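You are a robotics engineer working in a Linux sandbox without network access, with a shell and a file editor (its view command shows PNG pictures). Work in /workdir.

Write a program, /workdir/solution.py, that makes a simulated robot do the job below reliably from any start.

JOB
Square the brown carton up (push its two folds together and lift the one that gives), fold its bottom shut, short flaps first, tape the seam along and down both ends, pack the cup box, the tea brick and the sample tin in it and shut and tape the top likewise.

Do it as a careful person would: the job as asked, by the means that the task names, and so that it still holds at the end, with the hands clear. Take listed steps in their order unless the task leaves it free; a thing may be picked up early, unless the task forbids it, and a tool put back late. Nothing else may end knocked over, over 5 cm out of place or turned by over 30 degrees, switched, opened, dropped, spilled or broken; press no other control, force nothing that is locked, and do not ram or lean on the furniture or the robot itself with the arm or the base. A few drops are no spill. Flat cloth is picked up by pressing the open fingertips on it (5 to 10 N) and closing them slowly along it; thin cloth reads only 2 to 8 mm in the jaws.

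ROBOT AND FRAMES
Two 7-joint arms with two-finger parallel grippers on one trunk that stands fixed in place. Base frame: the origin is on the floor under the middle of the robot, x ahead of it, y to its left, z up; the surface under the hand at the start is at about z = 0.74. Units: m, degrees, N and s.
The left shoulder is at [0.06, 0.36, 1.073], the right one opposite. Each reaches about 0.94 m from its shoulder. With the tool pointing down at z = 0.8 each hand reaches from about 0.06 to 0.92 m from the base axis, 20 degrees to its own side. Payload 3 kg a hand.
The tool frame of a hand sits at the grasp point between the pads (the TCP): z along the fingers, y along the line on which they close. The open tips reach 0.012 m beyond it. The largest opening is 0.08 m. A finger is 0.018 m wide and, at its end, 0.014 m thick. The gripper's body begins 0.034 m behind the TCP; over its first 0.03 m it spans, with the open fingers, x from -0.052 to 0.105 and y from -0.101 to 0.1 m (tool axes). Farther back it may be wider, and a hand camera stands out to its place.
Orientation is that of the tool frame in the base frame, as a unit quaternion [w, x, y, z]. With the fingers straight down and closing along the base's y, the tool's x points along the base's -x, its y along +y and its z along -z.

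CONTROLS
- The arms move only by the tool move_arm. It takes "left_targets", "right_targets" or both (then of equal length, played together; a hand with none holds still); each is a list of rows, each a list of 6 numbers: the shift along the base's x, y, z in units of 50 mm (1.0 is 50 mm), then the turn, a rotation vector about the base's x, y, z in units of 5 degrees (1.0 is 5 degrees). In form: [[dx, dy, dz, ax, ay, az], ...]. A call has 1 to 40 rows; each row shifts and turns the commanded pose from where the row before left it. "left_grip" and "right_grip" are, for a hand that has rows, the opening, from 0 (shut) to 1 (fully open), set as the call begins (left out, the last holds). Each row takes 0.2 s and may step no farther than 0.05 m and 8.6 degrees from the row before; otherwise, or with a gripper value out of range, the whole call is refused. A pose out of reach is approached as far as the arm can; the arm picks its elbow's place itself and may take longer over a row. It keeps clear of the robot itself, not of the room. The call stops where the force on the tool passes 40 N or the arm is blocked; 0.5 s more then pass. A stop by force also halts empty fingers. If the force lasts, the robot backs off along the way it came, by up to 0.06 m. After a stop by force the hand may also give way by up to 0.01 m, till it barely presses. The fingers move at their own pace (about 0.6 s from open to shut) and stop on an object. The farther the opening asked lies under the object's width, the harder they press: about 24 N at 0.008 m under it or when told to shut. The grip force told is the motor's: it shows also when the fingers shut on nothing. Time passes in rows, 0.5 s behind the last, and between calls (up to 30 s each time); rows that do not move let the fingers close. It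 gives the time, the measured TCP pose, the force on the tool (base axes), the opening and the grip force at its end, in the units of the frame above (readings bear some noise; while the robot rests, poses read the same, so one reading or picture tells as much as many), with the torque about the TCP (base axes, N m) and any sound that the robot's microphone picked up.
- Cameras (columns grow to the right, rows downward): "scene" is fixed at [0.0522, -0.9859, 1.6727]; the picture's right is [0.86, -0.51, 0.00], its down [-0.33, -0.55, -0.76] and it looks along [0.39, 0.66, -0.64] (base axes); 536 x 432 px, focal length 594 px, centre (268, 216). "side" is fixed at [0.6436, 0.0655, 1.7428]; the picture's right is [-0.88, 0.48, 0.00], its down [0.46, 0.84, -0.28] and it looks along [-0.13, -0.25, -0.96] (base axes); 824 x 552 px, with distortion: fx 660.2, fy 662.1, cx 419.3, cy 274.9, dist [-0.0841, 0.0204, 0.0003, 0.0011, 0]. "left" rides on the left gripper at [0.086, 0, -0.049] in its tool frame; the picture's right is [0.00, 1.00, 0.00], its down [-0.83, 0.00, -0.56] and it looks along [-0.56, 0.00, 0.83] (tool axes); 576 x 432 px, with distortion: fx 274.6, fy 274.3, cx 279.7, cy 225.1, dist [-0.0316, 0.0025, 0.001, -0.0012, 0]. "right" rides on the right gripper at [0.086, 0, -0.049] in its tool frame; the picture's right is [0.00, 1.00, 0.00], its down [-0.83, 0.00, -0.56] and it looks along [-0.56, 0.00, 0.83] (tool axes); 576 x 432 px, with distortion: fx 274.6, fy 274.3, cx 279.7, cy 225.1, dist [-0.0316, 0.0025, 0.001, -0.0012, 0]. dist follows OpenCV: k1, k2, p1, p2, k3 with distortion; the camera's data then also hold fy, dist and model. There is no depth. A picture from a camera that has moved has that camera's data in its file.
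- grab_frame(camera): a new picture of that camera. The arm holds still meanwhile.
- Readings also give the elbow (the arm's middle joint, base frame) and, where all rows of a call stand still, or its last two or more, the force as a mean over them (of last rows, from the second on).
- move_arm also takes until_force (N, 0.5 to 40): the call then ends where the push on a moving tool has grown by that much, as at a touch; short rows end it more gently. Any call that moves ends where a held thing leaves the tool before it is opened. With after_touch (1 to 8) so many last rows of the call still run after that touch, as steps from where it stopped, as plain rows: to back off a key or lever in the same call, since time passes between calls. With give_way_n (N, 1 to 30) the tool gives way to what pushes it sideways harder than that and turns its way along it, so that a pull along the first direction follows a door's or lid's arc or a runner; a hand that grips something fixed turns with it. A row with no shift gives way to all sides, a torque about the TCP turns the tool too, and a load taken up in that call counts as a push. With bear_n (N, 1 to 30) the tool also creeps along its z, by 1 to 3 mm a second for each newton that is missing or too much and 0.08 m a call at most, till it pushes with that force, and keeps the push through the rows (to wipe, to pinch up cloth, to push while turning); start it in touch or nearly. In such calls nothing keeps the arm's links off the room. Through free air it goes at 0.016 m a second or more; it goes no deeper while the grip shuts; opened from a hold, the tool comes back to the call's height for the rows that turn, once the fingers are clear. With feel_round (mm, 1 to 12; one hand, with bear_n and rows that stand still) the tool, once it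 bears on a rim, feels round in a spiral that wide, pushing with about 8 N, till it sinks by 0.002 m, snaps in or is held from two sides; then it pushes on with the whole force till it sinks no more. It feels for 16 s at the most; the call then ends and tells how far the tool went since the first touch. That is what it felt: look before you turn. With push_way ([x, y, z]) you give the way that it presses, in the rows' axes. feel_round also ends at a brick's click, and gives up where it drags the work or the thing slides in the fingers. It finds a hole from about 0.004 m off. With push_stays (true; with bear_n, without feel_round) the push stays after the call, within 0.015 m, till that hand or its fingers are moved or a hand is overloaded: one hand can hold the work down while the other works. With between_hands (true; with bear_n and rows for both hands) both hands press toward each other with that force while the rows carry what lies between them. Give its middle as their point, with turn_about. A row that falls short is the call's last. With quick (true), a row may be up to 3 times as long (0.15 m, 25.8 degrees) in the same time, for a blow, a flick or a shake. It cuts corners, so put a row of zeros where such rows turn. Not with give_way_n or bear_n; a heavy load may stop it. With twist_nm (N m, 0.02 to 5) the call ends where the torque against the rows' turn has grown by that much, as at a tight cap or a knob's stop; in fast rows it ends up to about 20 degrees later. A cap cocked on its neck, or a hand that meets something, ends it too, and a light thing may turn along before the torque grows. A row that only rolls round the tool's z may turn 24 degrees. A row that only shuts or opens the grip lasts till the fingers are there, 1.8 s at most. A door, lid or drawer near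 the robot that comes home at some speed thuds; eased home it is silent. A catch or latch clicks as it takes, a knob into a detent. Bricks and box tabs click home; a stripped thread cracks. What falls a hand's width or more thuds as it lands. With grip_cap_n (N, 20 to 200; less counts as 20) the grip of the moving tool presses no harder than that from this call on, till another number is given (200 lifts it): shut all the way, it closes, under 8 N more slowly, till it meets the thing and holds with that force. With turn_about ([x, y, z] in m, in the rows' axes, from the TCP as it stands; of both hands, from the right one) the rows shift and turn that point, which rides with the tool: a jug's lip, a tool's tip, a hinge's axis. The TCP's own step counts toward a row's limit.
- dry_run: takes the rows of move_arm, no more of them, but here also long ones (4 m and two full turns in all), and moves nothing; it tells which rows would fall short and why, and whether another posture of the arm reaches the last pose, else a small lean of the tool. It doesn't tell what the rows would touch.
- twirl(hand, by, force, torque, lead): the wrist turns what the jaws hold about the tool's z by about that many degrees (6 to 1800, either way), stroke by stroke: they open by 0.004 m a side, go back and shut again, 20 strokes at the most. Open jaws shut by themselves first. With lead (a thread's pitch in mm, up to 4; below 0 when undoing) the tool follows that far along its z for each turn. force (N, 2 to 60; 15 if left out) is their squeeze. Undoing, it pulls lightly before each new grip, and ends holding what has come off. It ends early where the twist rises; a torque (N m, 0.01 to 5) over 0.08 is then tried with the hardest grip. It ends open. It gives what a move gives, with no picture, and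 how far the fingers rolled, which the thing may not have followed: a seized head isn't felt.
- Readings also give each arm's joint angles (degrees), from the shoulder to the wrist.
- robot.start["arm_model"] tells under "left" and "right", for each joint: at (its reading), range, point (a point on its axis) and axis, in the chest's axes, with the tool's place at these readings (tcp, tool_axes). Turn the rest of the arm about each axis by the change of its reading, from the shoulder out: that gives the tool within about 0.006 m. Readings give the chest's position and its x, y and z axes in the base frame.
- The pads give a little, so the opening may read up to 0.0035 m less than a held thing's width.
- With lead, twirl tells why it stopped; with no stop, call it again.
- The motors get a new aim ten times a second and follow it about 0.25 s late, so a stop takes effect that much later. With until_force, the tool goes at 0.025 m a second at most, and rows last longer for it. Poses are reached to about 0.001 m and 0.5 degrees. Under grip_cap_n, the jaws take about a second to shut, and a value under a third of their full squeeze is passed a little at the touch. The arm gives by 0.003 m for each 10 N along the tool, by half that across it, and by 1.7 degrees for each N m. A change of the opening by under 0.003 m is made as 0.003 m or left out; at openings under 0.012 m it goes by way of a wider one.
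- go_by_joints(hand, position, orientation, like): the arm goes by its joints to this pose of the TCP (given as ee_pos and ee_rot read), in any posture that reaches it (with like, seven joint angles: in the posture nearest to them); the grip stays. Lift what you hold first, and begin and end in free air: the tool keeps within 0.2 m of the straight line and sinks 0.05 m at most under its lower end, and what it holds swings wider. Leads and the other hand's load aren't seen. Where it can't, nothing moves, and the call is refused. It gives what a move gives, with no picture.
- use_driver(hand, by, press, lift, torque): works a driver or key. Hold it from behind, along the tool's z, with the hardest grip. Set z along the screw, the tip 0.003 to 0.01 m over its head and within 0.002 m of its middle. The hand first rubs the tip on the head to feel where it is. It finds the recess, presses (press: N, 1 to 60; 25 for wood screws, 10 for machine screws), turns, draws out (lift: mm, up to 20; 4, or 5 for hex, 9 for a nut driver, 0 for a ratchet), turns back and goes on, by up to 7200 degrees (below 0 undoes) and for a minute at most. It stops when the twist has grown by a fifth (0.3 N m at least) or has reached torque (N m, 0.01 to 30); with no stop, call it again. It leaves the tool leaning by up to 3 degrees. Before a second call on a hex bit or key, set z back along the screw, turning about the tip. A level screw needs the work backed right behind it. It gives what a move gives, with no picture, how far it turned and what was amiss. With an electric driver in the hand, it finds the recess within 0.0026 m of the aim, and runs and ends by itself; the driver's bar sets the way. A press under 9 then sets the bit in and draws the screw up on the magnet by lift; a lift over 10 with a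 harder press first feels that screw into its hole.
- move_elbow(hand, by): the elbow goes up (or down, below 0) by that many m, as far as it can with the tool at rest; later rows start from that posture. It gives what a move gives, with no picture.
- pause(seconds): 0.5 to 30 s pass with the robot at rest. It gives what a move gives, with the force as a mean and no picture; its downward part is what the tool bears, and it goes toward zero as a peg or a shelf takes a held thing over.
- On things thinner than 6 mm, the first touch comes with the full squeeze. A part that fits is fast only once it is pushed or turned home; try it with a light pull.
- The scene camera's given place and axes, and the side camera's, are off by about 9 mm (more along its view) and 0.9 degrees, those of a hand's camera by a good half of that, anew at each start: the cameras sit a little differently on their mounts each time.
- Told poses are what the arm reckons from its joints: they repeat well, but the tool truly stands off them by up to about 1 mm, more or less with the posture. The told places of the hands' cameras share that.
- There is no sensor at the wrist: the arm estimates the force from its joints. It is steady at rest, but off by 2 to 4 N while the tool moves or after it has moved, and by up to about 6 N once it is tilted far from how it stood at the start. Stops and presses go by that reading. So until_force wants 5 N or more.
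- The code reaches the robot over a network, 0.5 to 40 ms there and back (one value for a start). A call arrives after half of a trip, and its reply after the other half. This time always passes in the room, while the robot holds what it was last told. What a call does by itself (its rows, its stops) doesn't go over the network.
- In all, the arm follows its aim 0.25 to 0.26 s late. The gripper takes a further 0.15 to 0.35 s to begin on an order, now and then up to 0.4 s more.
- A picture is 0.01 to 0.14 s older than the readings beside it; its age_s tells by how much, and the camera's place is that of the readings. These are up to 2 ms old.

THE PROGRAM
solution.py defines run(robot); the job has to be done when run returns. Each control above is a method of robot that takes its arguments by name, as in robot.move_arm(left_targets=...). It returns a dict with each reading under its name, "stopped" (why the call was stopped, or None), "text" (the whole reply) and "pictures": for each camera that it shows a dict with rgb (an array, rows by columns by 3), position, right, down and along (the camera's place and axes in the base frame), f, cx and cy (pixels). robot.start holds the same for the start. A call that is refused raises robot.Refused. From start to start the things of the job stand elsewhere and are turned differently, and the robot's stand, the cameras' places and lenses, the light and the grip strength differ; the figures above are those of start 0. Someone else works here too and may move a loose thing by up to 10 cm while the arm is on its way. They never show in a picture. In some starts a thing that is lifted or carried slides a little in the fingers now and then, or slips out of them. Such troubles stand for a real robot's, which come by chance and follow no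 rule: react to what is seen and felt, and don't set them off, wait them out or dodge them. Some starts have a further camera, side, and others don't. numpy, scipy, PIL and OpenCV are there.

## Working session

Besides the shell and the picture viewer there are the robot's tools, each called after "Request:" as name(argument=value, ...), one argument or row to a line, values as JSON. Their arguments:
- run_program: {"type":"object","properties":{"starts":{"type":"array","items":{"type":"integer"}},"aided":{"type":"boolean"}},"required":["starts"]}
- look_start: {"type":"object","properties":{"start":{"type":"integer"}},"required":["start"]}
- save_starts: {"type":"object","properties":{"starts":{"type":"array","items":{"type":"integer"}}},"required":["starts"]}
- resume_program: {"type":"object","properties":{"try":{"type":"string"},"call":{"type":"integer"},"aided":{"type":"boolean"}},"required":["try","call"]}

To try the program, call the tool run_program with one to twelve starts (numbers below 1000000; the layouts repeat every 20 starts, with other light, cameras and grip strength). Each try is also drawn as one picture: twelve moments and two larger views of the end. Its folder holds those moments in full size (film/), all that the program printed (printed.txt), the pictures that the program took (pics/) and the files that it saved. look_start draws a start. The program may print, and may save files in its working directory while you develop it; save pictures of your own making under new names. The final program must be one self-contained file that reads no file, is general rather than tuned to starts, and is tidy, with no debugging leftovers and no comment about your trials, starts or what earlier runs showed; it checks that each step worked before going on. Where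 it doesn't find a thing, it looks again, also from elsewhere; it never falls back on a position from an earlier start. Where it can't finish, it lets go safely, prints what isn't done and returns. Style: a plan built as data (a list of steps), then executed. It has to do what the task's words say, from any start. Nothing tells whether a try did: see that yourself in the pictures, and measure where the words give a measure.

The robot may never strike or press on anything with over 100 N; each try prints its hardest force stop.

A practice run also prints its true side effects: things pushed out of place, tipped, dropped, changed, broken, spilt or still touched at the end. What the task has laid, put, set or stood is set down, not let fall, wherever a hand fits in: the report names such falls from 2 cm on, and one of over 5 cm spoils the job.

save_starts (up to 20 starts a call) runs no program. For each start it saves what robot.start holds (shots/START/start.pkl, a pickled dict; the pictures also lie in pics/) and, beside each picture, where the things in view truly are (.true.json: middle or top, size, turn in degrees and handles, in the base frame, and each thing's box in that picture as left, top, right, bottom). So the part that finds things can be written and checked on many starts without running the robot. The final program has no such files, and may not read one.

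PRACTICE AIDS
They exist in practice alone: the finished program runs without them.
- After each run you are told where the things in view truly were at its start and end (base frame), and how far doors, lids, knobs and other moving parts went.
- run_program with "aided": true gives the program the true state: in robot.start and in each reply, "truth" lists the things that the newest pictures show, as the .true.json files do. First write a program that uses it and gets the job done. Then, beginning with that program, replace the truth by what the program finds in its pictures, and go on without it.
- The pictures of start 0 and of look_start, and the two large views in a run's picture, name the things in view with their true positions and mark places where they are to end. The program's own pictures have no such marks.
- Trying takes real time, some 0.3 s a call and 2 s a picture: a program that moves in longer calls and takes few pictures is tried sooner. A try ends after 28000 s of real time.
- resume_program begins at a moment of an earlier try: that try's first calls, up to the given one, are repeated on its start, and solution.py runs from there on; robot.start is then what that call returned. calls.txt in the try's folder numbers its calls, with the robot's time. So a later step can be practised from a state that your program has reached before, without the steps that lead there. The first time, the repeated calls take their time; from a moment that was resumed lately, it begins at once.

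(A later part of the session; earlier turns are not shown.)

```bash
cd /workdir && cat src/c_view.py src/d_find.py
```

```text
# ------------------------------------------------------------------------------------- cameras

CAMERA_PLACE = vec(0.086, 0, -0.049)
CAMERA_AXES = np.column_stack([Y, unit([-0.826, 0, -0.5636]), unit([-0.5636, 0, 0.826])])
FINGERTIPS = np.array([[-0.0073, -0.0493, 0.006], [-0.0073, 0.0493, 0.006]])
FINGER_HULL = [(x, y, z) for x in (-0.013, 0.013)
               for y, z in ((-0.004, 0.015), (0.017, 0.015), (-0.004, -0.04), (0.04, -0.04))]

# A colour is a stretch in the plane of log(R/G) and log(B/G), the tolerance around it,
# and its range of log(G), all relative to the grey of the table.
COLOURS = {
    'table': ((0, 0), (0, 0), 0.07, -0.75, 0.33),
    'card': ((0.21, -0.31), (0.33, -0.50), 0.16, -2.0, 0.6),
    'tape': ((0.38, -0.66), (0.50, -0.85), 0.14, -1.5, 0.6),
    'red': ((0.65, -0.08), (1.1, -0.08), 0.25, -1.8, 0.4),
    'blue': ((-0.25, 0.35), (-0.65, 0.7), 0.2, -2.0, 0.3),
    'green': ((-0.27, -0.17), (-0.7, -0.3), 0.16, -2.4, 0.1),
    'cream': ((0.05, -0.18), (0.11, -0.21), 0.09, -0.5, 1.0),
}


def aim_camera(eye, target, down):
    """Hand pose that puts its camera at `eye`, looking at `target`, with `down` toward the fingers."""
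    along = unit(target - eye)
    down = unit(down - along * (down @ along))
    rot = np.column_stack([np.cross(down, along), down, along]) @ CAMERA_AXES.T
    return eye - rot @ CAMERA_PLACE, rot


class View:
    """An undistorted picture of a hand camera, and the place it was taken from."""

    def __init__(self, picture, opening):
        self.lens = np.array([[picture['f'], 0, picture['cx']],
                              [0, picture.get('fy', picture['f']), picture['cy']], [0, 0, 1]])
        raw = np.ascontiguousarray(picture['rgb'])
        self.rgb = cv2.undistort(raw, self.lens, np.array(picture.get('dist', np.zeros(5)), float))
        self.told_eye = np.array(picture['position'], float)
        self.told_axes = Rotation.from_matrix(
            np.column_stack([picture['right'], picture['down'], picture['along']])).as_matrix()
        self.correct(np.zeros(6))
        self.clear = np.full(raw.shape[:2], 1, np.uint8)
        self.opening = opening
        self.tint = self.light = None

    def correct(self, error):
        """Applies the camera's mounting error: a shift and a rotation vector in its own axes."""
        self.eye = self.told_eye + self.told_axes @ error[:3]
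        self.axes = self.told_axes @ Rotation.from_rotvec(error[3:]).as_matrix()
        return self

    def develop(self, error, grey):
        """Corrects the place, takes the colours relative to the table's grey and masks the fingers."""
        self.correct(error)
        level = np.log(cv2.GaussianBlur(self.rgb.astype(np.float32), (0, 0), 0.7) + 8) - grey.astype(np.float32)
        self.light = level[..., 1]
        self.tint = np.dstack([level[..., 0] - self.light, level[..., 2] - self.light])
        for side in (1, -1):
            finger = [(x, side * (self.opening / 2 + y), z) for x, y, z in FINGER_HULL]
            self.hide(self.from_hand(np.array(finger)))
        return self

    def hide(self, points):
        cv2.fillConvexPoly(self.clear, cv2.convexHull(self.project(points).astype(np.int32)), 0)

    def colour(self, name):
        """How much each pixel is of one of the COLOURS, from 0 to 1."""
        first, last, tolerance, darkest, brightest = COLOURS[name]
        span = np.subtract(last, first).astype(np.float32)
        offset = self.tint - np.float32(first)
        along = np.clip(offset @ span / (span @ span + 1e-9), 0, 1)
        miss = np.linalg.norm(offset - along[..., None] * span, axis=2) / tolerance
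        lit = np.minimum(self.light - darkest, brightest - self.light) / 0.1
        return np.clip(1.5 - miss, 0, 1) * np.clip(0.5 + lit, 0, 1)

    def mask(self, colours):
        """Where the first of these colours is, and the others close by it."""
        main = self.colour(colours[0])
        near = cv2.dilate(main, np.ones((21, 21), np.uint8))
        return np.max([main] + [np.minimum(self.colour(name), near) for name in colours[1:]], axis=0)

    def sample(self, image, points):
        """Values of `image` at the points' pixels, and whether these are in view."""
        pixels = self.project(points).astype(np.float32).reshape(-1, points.shape[-2], 2)
        values = cv2.remap(image, pixels, None, cv2.INTER_LINEAR)
        seen = cv2.remap(self.clear, pixels, None, cv2.INTER_NEAREST)
        return values.reshape(points.shape[:-1]), seen.reshape(points.shape[:-1]) > 0

    def from_hand(self, points):
        """Base coordinates of points given in the frame of the hand that carries the camera."""
        return self.told_eye + (points - CAMERA_PLACE) @ CAMERA_AXES @ self.told_axes.T

    def project(self, points):
        p = (np.asarray(points) - self.eye) @ self.axes @ self.lens.T
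        return p[..., :2] / np.maximum(p[..., 2:], 1e-3)

    def rays(self, pixels):
        pixels = np.asarray(pixels, float)
        return np.insert(pixels, 2, 1, axis=-1) @ np.linalg.inv(self.lens).T @ self.axes.T

    def on_plane(self, pixels, z):
        rays = self.rays(pixels)
        return self.eye + rays * (z - self.eye[2]) / np.minimum(rays[..., 2:], -1e-3)


def table_grey(views):
    """The logarithm of the table's colour as one camera sees it."""
    levels = []
    for view in views:
        pixels = np.dstack(np.meshgrid(np.arange(0, view.rgb.shape[1], 4), np.arange(0, 300, 4)))
        level = np.log(view.rgb[pixels[..., 1], pixels[..., 0]] + 8.0)
        spot = view.on_plane(pixels, TABLE)
        middle = (np.abs(spot[..., 0] - 0.48) < 0.14) & (np.abs(spot[..., 1] + 0.1) < 0.5)
        levels.append(level[middle & (np.ptp(level, axis=2) < 0.25)])
    return np.median(np.vstack(levels), axis=0)


def fingertip_pixels(views):
    """Centres of the two black fingertips, which alone stay dark in all of the views."""
    grey = np.max([cv2.cvtColor(v.rgb, cv2.COLOR_RGB2GRAY) for v in views], axis=0)
    centres = []
    for col, row in views[0].project(views[0].from_hand(FINGERTIPS)).astype(int):
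        top, left = max(row - 70, 0), max(col - 70, 0)
        window = grey[top:row + 70, left:col + 70]
        dark = window < 0.55 * np.percentile(window, 6) + 0.45 * np.percentile(window, 45)
        labels, count = ndimage.label(ndimage.binary_opening(dark, iterations=4))
        sizes = ndimage.sum_labels(dark, labels, range(1, count + 1))
        centres.append(vec(*ndimage.center_of_mass(labels == 1 + np.argmax(sizes))[::-1]) + (left, top))
    return np.array(centres)


def mounting_error(views):
    """The camera's error on its mount, from the fingertips and from features seen in several views."""
    sift = cv2.SIFT_create(contrastThreshold=0.02, enable_precise_upscale=True)
    features = [sift.detectAndCompute(cv2.cvtColor(v.rgb, cv2.COLOR_RGB2GRAY), None) for v in views]
    pairs = []
    for (a, (keys_a, desc_a)), (b, (keys_b, desc_b)) in itertools.combinations(zip(views, features), 2):
        good = [m for m, n in cv2.BFMatcher().knnMatch(desc_a, desc_b, k=2) if m.distance < 0.8 * n.distance]
        pix_a = np.array([keys_a[m.queryIdx].pt for m in good]).reshape(-1, 2)
        pix_b = np.array([keys_b[m.trainIdx].pt for m in good]).reshape(-1, 2)
        moved = np.linalg.norm(pix_a - pix_b, axis=1) > 4
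        pairs.append((a, b, pix_a[moved], pix_b[moved]))
    tips = fingertip_pixels(views)
    spread = vec(0.004, 0.004, 0.004, 0.008, 0.008, 0.008)

    def epipolar_misses():
        out = []
        for a, b, pix_a, pix_b in pairs:
            base, ray_a, ray_b = b.eye - a.eye, a.rays(pix_a), b.rays(pix_b)
            line_a, line_b = np.cross(ray_b, base) @ a.axes, np.cross(base, ray_a) @ b.axes
            norm = np.sqrt((line_a[:, :2] ** 2 + line_b[:, :2] ** 2).sum(1))
            out.append((np.cross(base, ray_a) * ray_b).sum(1) / norm * a.lens[0, 0])
        return np.concatenate(out)

    def residuals(scaled, keep, gate):
        for view in views:
            view.correct(scaled * spread)
        misses = epipolar_misses()[keep]
        softened = misses / np.sqrt(1 + (3 * misses / gate) ** 2)
        tip_misses = views[0].project(views[0].from_hand(FINGERTIPS)) - tips
        return np.r_[softened, 3 * tip_misses.ravel(), 0.5 * scaled]

    scaled = np.zeros(6)
    for gate in (15, 5, 2):
        keep = np.abs(epipolar_misses()) < gate
        scaled = optimize.least_squares(residuals, scaled, args=(keep, gate)).x
    return scaled * spread


# ----------------------------------------------------------------------------- shapes of things

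LENGTH, WIDTH = 0.204, 0.144        # of the carton, between the middles of its walls
WALL, FLAP, CARD = 0.111, 0.071, 0.0035
GOODS = {'cup box': (0.1, 0.054, 0.044), 'tea brick': (0.09, 0.052, 0.026), 'sample tin': (0.055, 0.055, 0.044)}
GUN_ROLL = vec(-0.106, 0.0605, 0)   # the gun's frame: roller at 0, x toward the nose, y up in use


def block(xs, ys, zs):
    return np.array(list(itertools.product(xs, ys, zs)), float)


def cylinder(radius, zs, centre=(0, 0)):
    return np.array([(centre[0] + radius * cos(a), centre[1] + radius * sin(a), z)
                     for a in range(0, 360, 15) for z in zs])


@dataclass
class Thing:
    """Something on the table. `form(*joints)` lists its convex parts, in its own frame."""
    form: callable
    colours: tuple
    period: int = 360               # its looks repeat after this turn
    joints: tuple = ()
    slack: tuple = ()               # how far each joint may be from its expected value
    bulk: tuple = ()                # further parts, which are not of its colours
    size: tuple = ()
    side: int = 1                   # -1: it lies upside down
    x: float = 0.0
    y: float = 0.0
    yaw: float = 0.0
    quality: float = 0.0

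    @property
    def place(self):
        return vec(self.x, self.y, TABLE)

    def parts(self, whole=False):
        rot = turn(Z, self.yaw)
        return [part @ rot.T + self.place for part in [*self.form(*self.joints), *(self.bulk if whole else ())]]

    def moved(self, place, yaw):
        return replace(self, x=place[0], y=place[1], yaw=yaw)


def flat_carton():
    """The flat carton. Its x points to the fold that gives, its y to the top flaps."""
    parts = [block((-0.1695, 0.1695), (-0.0555, 0.0555), (0.002, 0.011)),
             block((-0.1673, 0.1673), (-0.125, 0.125), (0.002, 0.011))]
    for part in parts:
        part[1::2, 2] += 0.02 * part[1::2, 0]
    return Thing(lambda: parts, ('card',), 180)


def lying_tube(angle=87):
    """The squared carton on its front wall, open along x. `angle` is how far its side walls have risen."""
    def form(angle):
        lean = vec(0, -cos(angle), sin(angle)) * WIDTH
        front = block((-0.125, 0.125), (-LENGTH / 2 - 0.001, LENGTH / 2 + 0.001), (0,)) - lean * Y / 2
        return [np.vstack([front, front + lean + Z * CARD])]
    return Thing(form, ('card',), 360, (angle,), (15,))


def box(length, width, height, short=None, long=None):
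    """The carton as a box. Its upper flaps, if given, lean inward from upright by these angles."""
    def form(shear, *angles):
        parts = [block((-length / 2, length / 2), (-width / 2, width / 2), (0, height))]
        for out, angle in zip((Y, -Y, X, -X), angles):
            along = np.cross(Z, out)
            hinge = out * (LENGTH if out[0] else WIDTH) / 2 + Z * (height - (0.004 if out[0] else 0))
            tip = hinge + FLAP * (Z * cos(angle) - out * sin(angle))
            half = along * ((WIDTH if out[0] else LENGTH) / 2 - 0.004)
            parts.append(np.array([hinge + half, hinge - half, tip + half, tip - half]))
        return [part + np.outer(part[:, 1], X) * sin(shear) for part in parts]

    angles = (() if long is None else (long, long)) + (() if short is None else (short, short))
    return Thing(form, ('card', 'tape'), 180, (0, *angles), (3, *[20] * len(angles)),
                 size=(length, width, height))


def good(name, size):
    """One of the goods, lying so that it has this length, width and height."""
    length, width, height = size
    if name != 'sample tin':
        body = block((-length / 2, length / 2), (-width / 2, width / 2), (0, height))
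    elif length == width:
        body = cylinder(width / 2, (0, height))
    else:
        body = cylinder(height / 2, (-width / 2, width / 2)) @ turn(X, 90).T + Z * height / 2
    colours = {'sample tin': ('green', 'cream'), 'cup box': ('blue',), 'tea brick': ('cream',)}[name]
    return Thing(lambda: [body], colours, 180, size=size)


def gun(side=1):
    """The red parts of the tape gun, handle and hub. Upside down, its side plate hides some of both."""
    hub = cylinder(0.0363, (0.0543,), GUN_ROLL)
    parts = [block((-0.294, -0.165 if side > 0 else -0.18), (0.0234, 0.0446), (0.0165, 0.0435)),
             hub if side > 0 else hub[hub[:, 1] > 0.066]]
    rest = np.vstack([cylinder(0.056, (0, 0.058), GUN_ROLL), cylinder(0.014, (0, 0.058)),
                      block((-0.18, -0.01), (0.015, 0.04), (0, 0.058))])
    return Thing(lambda: [part * (1, side, 1) for part in parts], ('red',), bulk=(rest * (1, side, 1),), side=side)


# ------------------------------------------------------------------------------- finding things

CELL = 0.004
GRID = np.dstack(np.meshgrid(np.arange(0.12, 0.96, CELL), np.arange(-0.9, 0.7, CELL), indexing='ij'))


def near(place, radius):
    return np.linalg.norm(GRID - place[:2], axis=2) < radius


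def paint(shape, polygons, origin):
    """A map of that shape on which the convex hulls of the polygons are set."""
    image = np.zeros(shape, np.uint8)
    for points in polygons:
        cells = (np.asarray(points)[:, :2] - origin)[:, ::-1] / CELL
        cv2.fillConvexPoly(image, cv2.convexHull(np.round(cells * 8).astype(np.int32)), 1, shift=3)
    return image


def plan_view(views, images, z):
    """The mean of the views' images on the level plane at z, and how many of them see each cell."""
    samples = [view.sample(image, np.insert(GRID, 2, z, axis=2)) for view, image in zip(views, images)]
    count = sum(seen.astype(np.float32) for _, seen in samples)
    return sum(values * seen for values, seen in samples) / np.maximum(count, 1), count


def guesses(views, masks, thing, allowed, count=3):
    """The likeliest poses of the thing, by matching its ground plan to the views."""
    heights = np.vstack(thing.form(*thing.joints))[:, 2]
    seen, _ = plan_view(views, masks, TABLE + min(heights.max(), 0.05))
    reach = int(np.linalg.norm(np.vstack(thing.form(*thing.joints))[:, :2], axis=1).max() / CELL) + 6
    best, best_yaw = np.full(seen.shape, -1.0), np.zeros(seen.shape)
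    for yaw in range(0, thing.period, 6):
        inside = paint((2 * reach + 1,) * 2, thing.moved((0, 0), yaw).parts(), -reach * CELL)
        around = cv2.dilate(inside, np.ones((9, 9), np.uint8)) - inside
        kernel = inside / inside.sum() - 0.6 * around / around.sum()
        score = cv2.filter2D(seen, -1, kernel, borderType=cv2.BORDER_CONSTANT)
        best_yaw[score > best] = yaw
        best = np.maximum(best, score)
    best[~allowed] = -1
    poses = []
    while len(poses) < count and best.max() > 0.15:
        cell = np.unravel_index(best.argmax(), best.shape)
        poses.append(thing.moved(GRID[cell], best_yaw[cell]))
        best[np.linalg.norm(GRID - GRID[cell], axis=2) < 0.025] = -1
    return poses


def outline(view, parts):
    """Points on the silhouette, as weights on the parts' corners, and its outward normals there."""
    corners = view.project(np.vstack(parts))
    starts = np.cumsum([0] + [len(part) for part in parts])
    hulls = [a + cv2.convexHull(corners[a:b].astype(np.float32), returnPoints=False).ravel()
             for a, b in zip(starts, starts[1:])]
    weights, normals = [], []
    for hull in hulls:
        others = [corners[other].astype(np.float32) for other in hulls if other is not hull]
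        for a, b in zip(hull, np.roll(hull, -1)):
            edge = corners[b] - corners[a]
            normal = vec(edge[1], -edge[0]) / (np.linalg.norm(edge) + 1e-9)
            count = int(min(np.linalg.norm(edge) / 6 + 0.7, 40))
            for share in (np.arange(count) + 0.5) / max(count, 1):
                beyond = tuple(corners[a] + share * edge + 3 * normal)
                if all(cv2.pointPolygonTest(other, beyond, False) < 0 for other in others):
                    row = np.zeros(len(corners))
                    row[a], row[b] = 1 - share, share
                    weights.append(row)
                    normals.append(normal)
    return np.reshape(weights, (-1, len(corners))), np.reshape(normals, (-1, 2))


def edges(view, mask, parts, reach):
    """For the silhouette's points in view: weights, normals, the nearest edge's pixel, its contrast."""
    weights, normals = outline(view, parts)
    pixels = view.project(weights @ np.vstack(parts))
    offsets = np.arange(-reach - 3, reach + 4)
    probes = (pixels[:, None] + normals[:, None] * offsets[:, None]).astype(np.float32)
    if not len(probes):
        return weights, normals, pixels, np.zeros(0)
    profile = cv2.remap(mask, probes, None, cv2.INTER_LINEAR)
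    in_view = cv2.remap(view.clear, probes, None, cv2.INTER_NEAREST)[:, reach:reach + 7].all(axis=1)
    windows = np.lib.stride_tricks.sliding_window_view(profile, 7, axis=1)
    contrast = (windows[..., :3] - windows[..., 4:]).mean(axis=2)
    pick = np.argmax(contrast - 0.2 * np.abs(offsets[3:-3]) / reach, axis=1)
    rows = np.arange(len(pick))
    falls = np.maximum(-np.diff(windows[rows, pick], axis=1), 0)
    offset = pick - reach + falls @ np.arange(-2.5, 3) / (falls.sum(axis=1) + 1e-6)
    found = pixels + normals * offset[:, None]
    return weights[in_view], normals[in_view], found[in_view], contrast[rows, pick][in_view]


def fit(views, masks, thing):
    """Draws the thing's silhouette onto the edges in the views; its quality is the share that lies on one."""
    start = np.r_[thing.x, thing.y, thing.yaw, thing.joints]
    scale = np.r_[0.03, 0.03, 15, thing.slack]

    def posed(change):
        x, y, yaw, *joints = start + change * scale
        return replace(thing, x=x, y=y, yaw=yaw, joints=tuple(joints))

    def misses(change, matches):
        corners = np.vstack(posed(change).parts())
        return np.concatenate([((view.project(weights @ corners) - found) * normals).sum(axis=1)
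                               for view, (weights, normals, found, _) in zip(views, matches)])

    change = np.zeros(len(start))
    for reach in (20, 14, 9, 5, 3):
        matches = [edges(view, mask, posed(change).parts(), reach) for view, mask in zip(views, masks)]
        strong = np.concatenate([contrast for *_, contrast in matches]) > 0.35
        if strong.sum() < 8:
            return replace(thing, quality=0)
        change = optimize.least_squares(lambda c: np.r_[misses(c, matches)[strong], 2 * c], change,
                                        loss='soft_l1', f_scale=reach / 5, max_nfev=8).x
    on_edge = strong & (np.abs(misses(change, matches)) < 2.5)
    return replace(posed(change), quality=on_edge.sum() / (len(on_edge) + 5))


def locate(views, variants, allowed, expected=None):
    """The variant and pose that suit the views best, looked for on the allowed cells; or None."""
    masks = [view.mask(variants[0].colours) for view in views]
    starts = [guess for thing in variants for guess in guesses(views, masks, thing, allowed)]
    if expected is not None:
        starts += [replace(guess, yaw=expected.yaw) for guess in starts]
        starts += [thing.moved(expected.place, expected.yaw) for thing in variants]
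    return max((fit(views, masks, start) for start in starts), key=lambda thing: thing.quality, default=None)


def printed_end_first(views, flat):
    """The flat carton, turned so that its x points to the end that bears the red print."""
    spots = np.dstack(np.meshgrid(np.arange(0, 0.15, 0.002), np.arange(-0.03, 0.03, 0.002), 0.012)).reshape(1, -1, 3)

    def redness(yaw):
        samples = [view.sample(view.tint.sum(axis=2), spots @ turn(Z, yaw).T + flat.place) for view in views]
        values = np.concatenate([values[seen] for values, seen in samples])
        return np.percentile(values, 93) - np.median(values) if len(values) > 300 else 0.06

    return replace(flat, yaw=wrap(max((flat.yaw, flat.yaw + 180), key=redness)))


def bare_table(views, things):
    """The cells of the table that are empty but for these things."""
    looks = []
    for view in views:
        slope = np.hypot(*np.gradient(cv2.GaussianBlur(view.light, (0, 0), 1.0)))
        looks.append(cv2.GaussianBlur(view.colour('table'), (0, 0), 1.0) * np.clip(2 - slope / 0.03, 0, 1))
        for part in [part for thing in things for part in thing.parts(whole=True)]:
            middle = part.mean(axis=0)
            view.hide(part + 0.008 * np.sign(part - middle))
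    bare, count = plan_view(views, looks, TABLE)
    covered = paint(bare.shape, [part for thing in things for part in thing.parts(whole=True)], GRID[0, 0])
    distance = CELL * ndimage.distance_transform_edt(covered == 0)
    covered = (distance < 0.012) | (distance < 0.05) & (count < 2)
    bare = ndimage.binary_opening((bare > 0.55) & (count > 0) | covered, np.ones((5, 5)))
    labels, _ = ndimage.label(bare)
    return labels == np.bincount(labels[bare]).argmax()
```

```bash
cd /workdir && cat src/e_layout.py src/g_main.py
```

```text
# ------------------------------------------------------------------------- sharing out the table

# Rectangles (xs, ys) around a spot, which the carton and the hands sweep low over the table.
WORK_ZONE = [((-0.13, 0.18), (-0.27, 0.235)), ((-0.035, 0.035), (0, 0.285))]
TAPING_ZONE = [((-0.1, 0.19), (-0.16, 0.13))]
FLAT_FROM_WORK = vec(0, -0.047, 0)  # squaring up brings the carton's middle back by this

# The outermost low points of an open hand, in its own frame.
HAND_POINTS = np.vstack([block((-0.009, 0.009), (-0.05, -0.036, 0.036, 0.05), (0.012,)),
                         block((-0.025, 0.025), (-0.101, -0.07, 0.07, 0.101), (-0.036,)),
                         block((0.105,), (-0.02, 0.02), (-0.034,)), block((-0.052,), (-0.02, 0.02), (-0.047,))])


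def cover(polygons):
    return paint(GRID.shape[:2], polygons, GRID[0, 0]) > 0


def ground_plans(things):
    return cover([part for thing in things for part in thing.parts(whole=True)])


def look_up(chart, points):
    return ndimage.map_coordinates(chart, np.moveaxis((points[..., :2] - GRID[0, 0]) / CELL, -1, 0),
                                   order=1, mode='nearest')


def rectangles(zone, place=np.zeros(3), yaw=0):
    return [block(xs, ys, (0,)) @ turn(Z, yaw).T + place for xs, ys in zone]


def overlap(chart, polygons):
    """For each cell, the area in which the polygons, put there, would overlap the chart's cells."""
    reach = int(np.abs(np.vstack(polygons)[:, :2]).max() / CELL) + 2
    kernel = paint((2 * reach + 1,) * 2, polygons, -reach * CELL).astype(np.float32)
    return np.round(cv2.filter2D(chart.astype(np.float32), -1, kernel, borderType=cv2.BORDER_REPLICATE)) * CELL ** 2


def cheapest(cost):
    return vec(*GRID[np.unravel_index(cost.argmin(), cost.shape)], TABLE)


class Table:
    """What stands on the table and stays there."""

    def __init__(self, bare):
        labels, _ = ndimage.label(~bare)
        bare = bare | (np.bincount(labels.ravel())[labels] < 25)
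        self.edge = float(np.median(GRID[bare.argmax(axis=0), 0, 0][bare.any(axis=0)]))
        self.taken = ~bare & (GRID[..., 0] > self.edge + 0.015)
        slope = 1.4 * CELL * ndimage.distance_transform_edt(self.taken)
        self.heights = np.where(self.taken, np.maximum(slope, 0.055), 0)

    def clash(self, place, rot, others):
        """How deep an open hand in this pose would reach into anything."""
        heights = self.heights
        for part in [part for thing in others for part in thing.parts(whole=True)]:
            heights = np.maximum(heights, cover([part]) * (part[:, 2].max() - TABLE))
        points = HAND_POINTS @ rot.T + place
        return max(0, (look_up(ndimage.maximum_filter(heights, 3), points) - (points[:, 2] - TABLE)).max())

    def drag_way(self, flat, goal, others):
        """Poses (x, y, yaw) that lead the flat carton to its goal with the most room on the way."""
        taken = self.taken | ground_plans(others)
        room = CELL * (ndimage.distance_transform_edt(~taken) - ndimage.distance_transform_edt(taken))
        rim = np.array([complex(x, y) for x in np.linspace(-0.17, 0.17, 18) for y in np.linspace(-0.125, 0.125, 13)
                        if abs(x) > 0.169 or abs(y) > 0.124])
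        start = vec(flat.x, flat.y, flat.yaw)
        whole = vec(goal.x - flat.x, goal.y - flat.y, wrap(goal.yaw - flat.yaw))
        ways = []
        for share, dx, dy, turns in itertools.product((0, 0.5, 1), (0, -0.03, -0.06, -0.09), (0, -0.04, 0.04),
                                                      ((0, 1), (0.5, 0.5), (0, 0), (1, 1))):
            stops = [start, *(start + whole * (share, share, done) + (dx, dy, 0) for done in turns), start + whole]
            steps = [int(np.abs((b - a) / (0.012, 0.012, 4)).max()) + 1 for a, b in zip(stops, stops[1:])]
            way = np.vstack([start] + [np.linspace(a, b, n + 1)[1:] for a, b, n in zip(stops, stops[1:], steps)])
            points = (way[:, :1] + 1j * way[:, 1:2]) + rim * np.exp(1j * np.radians(way[:, 2:]))
            tight = np.maximum(0.015 - look_up(room, np.dstack([points.real, points.imag])).min(axis=1), 0)
            overhang = max(0, max(self.edge + 0.08, 0.37) - way[:, 0].min())
            ways.append((len(way) + 100 * tight.sum() + 3000 * (tight.max() + overhang), way))
        return min(ways, key=lambda entry: entry[0])[1]


@dataclass
class Layout:
    work: np.ndarray                # where the carton is folded, rolled and packed
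    taping: np.ndarray
    flat: Thing                     # the flat carton, lying ready
    needed: np.ndarray              # the cells that the goods have to keep off


def parking_place(table, needed, thing, others):
    """The thing, moved to the nearest place off the needed cells where fingers fit round it; or None."""
    def fingers(other):
        return [((-0.016, 0.016), (-other.size[1] / 2 - 0.028, other.size[1] / 2 + 0.028))]

    body = [((-thing.size[0] / 2 - 0.008, thing.size[0] / 2 + 0.008), (-thing.size[1] / 2 - 0.006, thing.size[1] / 2 + 0.006))]
    solid = table.taken | ground_plans(others)
    reserved = cover([part for other in others if other.size and not other.joints and not (needed & ground_plans([other])).any()
                      for part in rectangles(fingers(other), other.place, other.yaw)])
    barred = solid | needed | reserved | (GRID[..., 0] < table.edge + 0.01)
    crowded = ndimage.gaussian_filter(solid.astype(np.float32), 0.03 / CELL)
    options = []
    for yaw in (0, 90):
        fits = (overlap(barred, rectangles(body, yaw=yaw)) + overlap(solid, rectangles(fingers(thing), yaw=yaw)) == 0)
        fits &= (np.abs(GRID[..., 0] - 0.55) < 0.2) & (np.abs(GRID[..., 1] - 0.22) < 0.2)
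        cost = np.where(fits, np.linalg.norm(GRID - thing.place[:2], axis=2) + 0.1 * crowded, np.inf)
        options.append((cost.min() + abs(wrap(yaw - thing.yaw, 180)) / 3000, thing.moved(cheapest(cost), yaw)))
    cost, parked = min(options, key=lambda option: option[0])
    return parked if cost < np.inf else None


def in_the_way(things, needed):
    """Names of the goods that lie on needed cells, the largest first."""
    return [name for name in GOODS if (needed & ground_plans([things[name]])).any()]


def lay_out(table, things):
    """Chooses the spots for the work: within easy reach, clear of what stays, with few goods to move."""
    x, y = GRID[..., 0], GRID[..., 1]
    fixed = table.taken | ground_plans([things['tape gun']])
    cost = 3000 * overlap(fixed, rectangles(WORK_ZONE)) + 30 * np.abs(x - 0.5) + 8 * np.abs(y + 0.05)
    cost += sum(0.3 * (overlap(ground_plans([things[name]]), rectangles(WORK_ZONE)) > 0) for name in GOODS)
    cost[(x < max(0.42, table.edge + 0.12)) | (x > 0.54) | (y < -0.2) | (y > 0.06)] = np.inf
    while cost.min() < np.inf:
        work = cheapest(cost)
        cost[near(work, 0.015)] = np.inf
        taping_cost = 3000 * overlap(table.taken, rectangles(TAPING_ZONE)) + 30 * np.abs(x - 0.49) + 15 * np.abs(y + 0.03)
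        taping_cost[(x < max(0.425, table.edge + 0.1)) | (np.abs(y - work[1] - 0.03) > 0.075)] = np.inf
        taping = cheapest(taping_cost)
        flat = things['carton'].moved(work + FLAT_FROM_WORK, -90)
        way = table.drag_way(things['carton'], flat, [things['tape gun']])
        swept = ndimage.binary_dilation(ground_plans([flat.moved(pose, pose[2]) for pose in way]), iterations=3)
        needed = swept | cover(rectangles(WORK_ZONE, work) + rectangles(TAPING_ZONE, taping))
        trial = dict(things)
        for name in in_the_way(things, needed):
            trial[name] = parking_place(table, needed, trial.pop(name), [t for t in trial.values() if t])
        if all(trial.values()):
            return Layout(work, taping, flat, needed)
    raise Failed('the table has no room for the work')


# ------------------------------------------------------------------------------------- the plan


@dataclass
class Step:
    text: str
    action: callable
    check: callable = None          # looks whether it worked; without one, the action has looked itself
    tries: int = 3


def looks(yaw, *size, **flaps):
    return partial(carton_is, shape=box(*size, **flaps), yaw=yaw)


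def packing(name, **details):
    return Step(f'pack the {name}', partial(pack, name=name, **details), partial(is_packed, name=name), tries=5)


def taping(face, height):
    return Step(f'tape the {face}', partial(tape, height=height), partial(is_taped, height=height), tries=5)


PLAN = [
    Step('survey the table', survey),
    Step('make room for the carton', park_goods, room_is_made, tries=6),
    Step('lay the flat carton ready', lay_ready),
    Step('square the carton up', square_up, is_square, tries=1),
    Step('stand it bottom up',
         partial(roll, way=1, half=OUTER[0] / 2, heights=(0.0735, 0.1255), grasp=(-0.015, 0.04), lean=45, yaw=-90),
         looks(-90, *OUTER, HIGH, short=0, long=0)),
    Step('fold the short bottom flaps', fold_short_bottom, looks(-90, *OUTER, HIGH, long=0)),
    Step('turn its seam away from the robot', swing_round, looks(0, *OUTER, HIGH, long=0)),
    Step('fold the long bottom flaps', partial(fold_long, hinge=HIGH, start=0), looks(0, *OUTER, HIGH, long=52)),
    Step('set it for taping the bottom', partial(twist, spot='taping', yaw=TAPING_YAW, height=HIGH),
         looks(TAPING_YAW, *OUTER, HIGH, long=52)),
    taping('bottom', HIGH),
    Step('set it straight', partial(twist, spot='work', yaw=0, height=HIGH), looks(0, *OUTER, HIGH + 0.002)),
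    Step('roll it onto its end', partial(roll, way=-1, half=OUTER[1] / 2, heights=(0.092, 0.104), grasp=(-0.005, 0.048)),
         looks(0, HIGH + 0.002, OUTER[1], OUTER[0])),
    Step('roll it upright', partial(roll, way=-1, half=OUTER[1] / 2, heights=(0.104, 0.092), grasp=(-0.012, 0.035)),
         looks(0, *OUTER, LOW, short=0, long=0)),
    Step('open its top wide', splay, looks(0, *OUTER, LOW, short=0, long=-56)),
    packing('cup box', along=0.034, camera=180, lowest=0.816),
    packing('tea brick', along=0.0, camera=90, lowest=0.822),
    packing('sample tin', along=-0.061, camera=0, lowest=0.823, lean=15),
    Step('fold the short top flaps', fold_short_top, looks(0, *OUTER, LOW, long=-56)),
    Step('fold the long top flaps', partial(fold_long, hinge=LOW, start=-60), looks(0, *OUTER, LOW, long=48)),
    Step('set it for taping the top', partial(twist, spot='taping', yaw=TAPING_YAW, height=LOW),
         looks(TAPING_YAW, *OUTER, LOW, long=48)),
    taping('top', LOW),
]


def withdraw(job):
    """Lifts the hands clear, puts back what one of them holds, and opens them."""
    arms = job.arms
    if arms.load and arms.load[1] == 'carton':
        arms.load = None
    for hand in HANDS:
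        with suppress(Failed):
            if not arms.load:
                arms.grip(hand, min(arms.opening(hand) + 0.012, 0.08))
            arms.go(hand, at_height(arms.aim[hand][0], np.clip(arms.aim[hand][0][2] + 0.12, 1.0, 1.2)), step=0.025)
    name = arms.load and arms.load[1]
    with suppress(Failed):
        if name == 'tape gun':
            put_gun_back(job)
        elif name:
            set_down(job, name, job.things[name])


def carry_out(job, step):
    """Tries the step till it is seen to have worked. Tells whether it has."""
    for _ in range(step.tries):
        try:
            step.action(job)
            if step.check is None:
                return True
        except Failed as trouble:
            print(f'{step.text}: {trouble}')
            if isinstance(trouble, Slipped):
                job.things[trouble.name].quality = 0
            withdraw(job)
        try:
            if step.check is not None and step.check(job):
                return True
        except Failed as trouble:
            print(f'{step.text}: {trouble}')
            break
    return False


def run(robot):
    job = Job(Arms(robot))
    for index, step in enumerate(PLAN):
        if not carry_out(job, step):
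            withdraw(job)
            print('Not done:', '; '.join(left.text for left in PLAN[index:]))
            return
    print('All steps are done.')
```

```bash
cd /workdir && sed -n 1,330p src/f_steps.py
```

```text
# ------------------------------------------------------------------------------------- looking

OUTER = (LENGTH + CARD, WIDTH + CARD)
HIGH, LOW = 0.182, 0.113            # the long flaps' hinges: standing on the top flaps, and on the bottom

# Views of the table for the left hand, mirrored for the right: eye, target, the picture's down.
SURVEY = [((0.33, 0.42, 1.25), (0.52, 0.38, TABLE), (1, 0, 0)),
          ((0.32, 0.24, 1.20), (0.55, 0.15, TABLE), (1, 0, 0)),
          ((0.50, 0.48, 1.20), (0.55, 0.22, TABLE), (0, -1, 0)),
          ((0.64, 0.36, 1.22), (0.52, 0.25, TABLE), (-1, -1, 0))]


@dataclass
class Job:
    """The arms, and all that has been found out so far."""
    arms: Arms
    optics: dict = field(default_factory=dict)      # hand: mounting error, the table's grey
    things: dict = field(default_factory=dict)      # name: the thing as last seen or moved
    table: Table = None
    layout: Layout = None
    gun_rest: Thing = None

    @property
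    def carton(self):
        return self.things['carton']

    def others(self, name):
        return [thing for key, thing in self.things.items() if key != name]

    def picture(self, hand):
        return View(self.arms.robot.grab_frame(camera=hand)['pictures'][hand], self.arms.opening(hand))

    def look(self, hand):
        return self.picture(hand).develop(*self.optics[hand])


def survey_pose(side, eye, target, down):
    return aim_camera(*(vec(*v) * (1, side, 1) for v in (eye, target, down)))


def tour(job):
    """Pictures of the table from all of the viewpoints, for each hand."""
    views = {hand: [] for hand in HANDS}
    for viewpoint in SURVEY:
        job.arms.both(survey_pose, [viewpoint], grip=0.08)
        for hand in HANDS:
            views[hand].append(job.picture(hand))
    return views


def survey(job):
    """Calibrates the hand cameras, finds the five things and maps the table."""
    views = tour(job)
    for hand in HANDS:
        job.optics[hand] = mounting_error(views[hand]), table_grey(views[hand])
    views = [view.develop(*job.optics[hand]) for hand in HANDS for view in views[hand]]
    wanted = {'carton': [flat_carton()], 'tape gun': [gun()], **{n: [good(n, size)] for n, size in GOODS.items()}}
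    for name, variants in wanted.items():
        found = locate(views, variants, near(vec(0.5, -0.1), 0.75))
        if found is None or found.quality < 0.55:
            raise Failed(f'the {name} was not found')
        job.things[name] = found
    job.things['carton'] = printed_end_first(views, job.carton)
    job.table = Table(bare_table(views, list(job.things.values())))
    job.layout = lay_out(job.table, job.things)


def stand_by(job, nudge=0.0):
    """Puts the open hands high to the left and right of the carton, their cameras on it."""
    middle = vec(np.clip(job.carton.x, 0.4, 0.6), np.clip(job.carton.y, -0.2, 0.12), 0.83)

    def pose(side):
        return aim_camera(middle + vec(0.03 + nudge, side * 0.28, 0.39), middle, -Y * side)

    job.arms.both(pose, [()], grip=0.08)
    for hand in HANDS:
        job.arms.relax(hand)


def see_carton(job, *variants):
    """Finds the carton, in one of these shapes, around the place where it is expected."""
    for nudge in (0, -0.12, 0.06):
        stand_by(job, nudge)
        views = [job.look(hand) for hand in HANDS]
        found = locate(views, variants, near(job.carton.place, 0.16), job.carton)
        if found is not None and found.quality > 0.55:
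            found.yaw = job.carton.yaw + wrap(found.yaw - job.carton.yaw, found.period)
            job.things['carton'] = found
            return views
    raise Failed('the carton is not as it should be')


def expect_carton(job, place, yaw):
    job.things['carton'] = job.carton.moved(place, yaw)


def carton_is(job, shape, yaw):
    """Looks whether the carton has taken this shape and turn, or still has the shape last seen."""
    def kind(thing):
        return thing.size, len(thing.joints)

    see_carton(job, shape, *[job.carton] * (kind(job.carton) != kind(shape)))
    return (kind(job.carton) == kind(shape) and abs(wrap(job.carton.yaw - yaw, shape.period)) < 12
            and np.abs(np.subtract(job.carton.joints, shape.joints)).max() < 22)


# ------------------------------------------------------------------------------------- the goods


def see_thing(job, name, hand, variants, hover):
    """Brings the hand over the thing till it is seen to lie where the hand waits for it.

    hover(thing) gives the hand's pose a little above the grip."""
    arms = job.arms
    for _ in range(6):
        if job.things[name].quality == 0:
            search(job, name, variants)
        last = job.things[name]
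        place, rot = hover(last)
        if np.linalg.norm(arms.aim[hand][0] - place) > 0.04:
            arms.go(hand, at_height(place, max(place[2] + 0.06, min(arms.aim[hand][0][2], 1.0))), rot)
        arms.go(hand, place, rot, grip=0.08)
        found = locate([job.look(hand)], [last], near(last.place, 0.12), last)
        if found is None or found.quality < 0.5:
            arms.go(hand, at_height(place, 1.05))
            last.quality = 0
            continue
        job.things[name] = found
        if np.linalg.norm(found.place - last.place) < 0.012:
            return found
    raise Failed(f'the {name} could not be made out')


def search(job, name, variants):
    """Looks over the whole table for a thing that is not where it was expected."""
    views = [view.develop(*job.optics[hand]) for hand, taken in tour(job).items() for view in taken]
    for view in views:
        pixels = np.dstack(np.indices(view.clear.shape)[::-1])
        view.clear[look_up(job.table.taken, view.on_plane(pixels, TABLE + 0.01))] = 0
        for part in [part for thing in job.others(name) for part in thing.parts(whole=True)]:
            view.hide(part)
    found = locate(views, variants, ~job.table.taken)
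    if found is None or found.quality < 0.45:
        raise Failed(f'the {name} was not found')
    job.things[name] = found


def ways_to_lie(name):
    sizes = {(max(a, b), min(a, b), c) for a, b, c in itertools.permutations(GOODS[name])}
    return [good(name, size) for size in sorted(sizes, key=lambda size: size != GOODS[name])]


def grip_on_good(job, name, thing, depth, lean=0):
    """The left hand's pose that reaches `depth` below the thing's top and has the most room."""
    place = thing.place + Z * max(thing.size[2] + 0.012 - depth, 0.018)
    upright_tin = name == 'sample tin' and thing.size[0] == thing.size[1]
    yaws = range(-15, 250, 15) if upright_tin else [wrap(thing.yaw + half - 115) + 115 for half in (0, 180)]

    def cost(yaw):
        clash = job.table.clash(place, leaning(heading(yaw), lean), job.others(name))
        return 300 * clash + max(abs(yaw - 115) - 135, 0) + abs(yaw - 90) / 90

    return place, leaning(heading(min(yaws, key=cost)), lean)


def take_good(job, name, depth, lean=0):
    """Grips one of the goods `depth` below its top and lifts it."""
    arms = job.arms

    def hover(thing):
        place, rot = grip_on_good(job, name, thing, depth, lean)
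        return at_height(place, TABLE + max(thing.size[2], 0.044) + 0.045), rot

    thing = see_thing(job, name, 'left', ways_to_lie(name), hover)
    arms.go('left', *hover(thing), grip=thing.size[1] + 0.018)
    arms.go('left', *grip_on_good(job, name, thing, depth, lean), step=0.015)
    arms.grasp('left', name, thing.size[1])
    arms.shift('left', Z * 0.06, step=0.015)


def set_down(job, name, thing):
    """Sets the held one of the goods on the table, to lie like `thing`."""
    arms = job.arms
    place, rot = grip_on_good(job, name, thing, 0.028)
    arms.go('left', at_height(place, max(place[2] + 0.06, arms.aim['left'][0][2])), rot, step=0.025)
    arms.go('left', place + Z * 0.022, step=0.02)
    arms.go('left', place - Z * 0.003, step=0.003, until_force=6)
    arms.let_go()
    arms.go('left', at_height(place, 0.9))
    job.things[name] = thing


def park_goods(job):
    """Sets aside those of the goods that lie where the carton or the hands have to go."""
    for name in in_the_way(job.things, job.layout.needed):
        parked = parking_place(job.table, job.layout.needed, job.things[name], job.others(name))
        if parked is None:
            raise Failed(f'there is no room for the {name}')
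        take_good(job, name, 0.028)
        set_down(job, name, parked)


def room_is_made(job):
    return not in_the_way(job.things, job.layout.needed)


def pack(job, name, along, camera, lowest, lean=0):
    """Lowers a thing into the box as far as the hand goes, `along` from the middle, and lets go.

    `camera` is the hand's turn against the box, `lowest` the height it aims at."""
    arms, carton = job.arms, job.carton

    def pose(along, z, camera):
        return at_height(carton.place + heading(carton.yaw) * along, z), leaning(heading(carton.yaw + camera), lean)

    entry = along - 0.015 * np.sign(along)
    askew = 140 if camera == 90 else camera
    take_good(job, name, 0.012, lean)
    arms.go('left', at_height(arms.aim['left'][0], 0.965), step=0.025)
    arms.go('left', *pose(entry, 0.965, askew), step=0.025)
    arms.go('left', *pose(entry, 0.875, askew), step=0.02)
    arms.move({'left': [pose(along, 0.872, camera), pose(along, lowest, camera)]}, step=0.008, swing=4)
    arms.let_go()
    arms.move({'left': [pose(along, 0.872, camera), pose(entry, 0.88, camera), pose(entry, 1.0, camera)]}, step=0.025)


def is_packed(job, name):
    """Looks into the box for the thing."""
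    see_carton(job, job.carton)
    carton = job.carton
    job.arms.go('left', *aim_camera(carton.place + vec(0, 0.02, 0.36), carton.place, -Y))
    view = job.look('left')
    inside = np.dstack(np.meshgrid(np.arange(-0.095, 0.095, 0.002), np.arange(-0.065, 0.065, 0.002), 0.045))
    values, seen = view.sample(view.colour(job.things[name].colours[0]), inside @ turn(Z, carton.yaw).T + carton.place)
    area = (values * seen).sum() * 0.002 ** 2
    print('CHECK', name, area * 1e4)
    if area < 0.0006:
        return False
    del job.things[name]
    return True


# ------------------------------------------------------------------------------------ the carton


def lies_ready(job):
    job.things['carton'] = printed_end_first(see_carton(job, flat_carton()), job.carton)
    goal = job.layout.flat
    return np.linalg.norm(job.carton.place - goal.place) < 0.015 and abs(wrap(job.carton.yaw - goal.yaw)) < 5


def lay_ready(job):
    """Drags the flat carton under the fingertips to where it is squared, its folds to the left and right."""
    arms = job.arms
    for _ in range(9):
        if lies_ready(job):
            return
        flat, goal = job.carton, job.layout.flat
        way = job.table.drag_way(flat, goal, job.others('carton'))
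        way = [pose for pose in way if abs(pose[2] - flat.yaw) < 55]
        flip = min((0, 180), key=lambda flip: abs(wrap((flat.yaw + way[-1][2]) / 2 + flip + 125)))

        def pose(x, y, yaw, z):
            return vec(x, y, z) + heading(yaw) * 0.03, leaning(heading(yaw + flip), 0)

        arms.go('right', *pose(*way[0], 0.9))
        arms.go('right', *pose(*way[0], TABLE + 0.033))
        if not arms.go('right', *pose(*way[0], TABLE + 0.012), step=0.002, until_force=6):
            raise Failed('the carton was not felt')
        pressed = arms.aim['right'][0][2] - 0.003
        arms.move({'right': [pose(*point, pressed) for point in way]}, step=0.012, swing=3)
        arms.shift('right', Z * 0.08)
        expect_carton(job, way[-1][:2], way[-1][2])
    raise Failed('the carton does not follow the hand')


# The fold that gives: angle of the side wall, slack for both hands, the pusher's lean, a drop of its grip.
RISING = [(8, 0, 0, 0), (15, 0.005, 0, 0), (25, 0.004, 0, 0.008), (35, 0.002, 10, 0),
          (45, 0.001, 25, 0), (55, 0, 35, 0), (62, 0, 40, 0), (68, 0, 40, 0)]


def square_up(job):
    """Pushes the two folds together, lifts the one that gives, and bends it past square so that it stays."""
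    arms, flat = job.arms, job.carton
    u = heading(flat.yaw)

    def point(along, height):
        return flat.place + u * along + Z * height

    def pusher(lean):
        return leaning(u, -lean)

    def tip(lean):
        return pusher(lean) @ vec(-0.009, 0, 0.004)

    blocker = leaning(-u, 6)
    arms.move({'left': [(point(-0.19, 0.2), blocker), (point(-0.186, 0.03), blocker)],
               'right': [(point(0.195, 0.2), pusher(0)), (point(0.188, 0.035), pusher(0))]}, grip=0.048)
    arms.go('left', point(-0.186, 0.017), step=0.004)
    arms.go('left', point(-0.186, 0.006), step=0.001, until_force=6)
    arms.go('right', point(0.188, 0.02), step=0.005)
    if not arms.go('right', point(0.15, 0.02), step=0.003, until_force=8):
        raise Failed('the fold was not felt')
    left, right = arms.aim['left'][0] + u * 0.012, arms.aim['right'][0] - u * 0.012
    arms.move({'left': [(left, blocker)], 'right': [(right, pusher(0))]}, step=0.004)
    fold, last = right + tip(0), 2
    for angle, slack, lean, drop in RISING:
        fold = fold + 0.14 * (u * (cos(angle) - cos(last)) + Z * (sin(angle) - sin(last))) + u * slack - Z * drop
        left, last = left - u * slack, angle
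        arms.move({'left': [(left, blocker)], 'right': [(fold - tip(lean), pusher(lean))]}, step=0.008, swing=5)
    right = arms.aim['right'][0] + Z * 0.003
    arms.go('left', left - u * 0.008, step=0.003)
    for k in range(1, 5):
        arms.move({'left': [(left - u * 0.008 * (k + 1) + Z * 0.005 * k, blocker)],
                   'right': [(right - u * 0.012 * k, pusher(40))]}, step=0.004)
    arms.move({'left': [(left - u * 0.08 + Z * 0.05, blocker), (left - u * 0.2 + Z * 0.3, blocker)]})
    for _ in range(9):
        arms.shift('right', -u * 0.012, step=0.003, bear_n=15, push_way=[0, 0, -1])
    arms.shift('right', u * 0.075 + Z * 0.04, step=0.006)
    arms.shift('right', u * 0.02 + Z * 0.08)
    expect_carton(job, flat.place - FLAT_FROM_WORK, flat.yaw + 90)


def is_square(job):
    see_carton(job, *(lying_tube(angle) for angle in (87, 60, 30)))
    return abs(job.carton.joints[0] - 90) < 10


def roll(job, way, half, heights, grasp, lean=42, yaw=0):
    """Clamps the carton between the hands and gives it a quarter turn, its top away from the robot or toward it.
```

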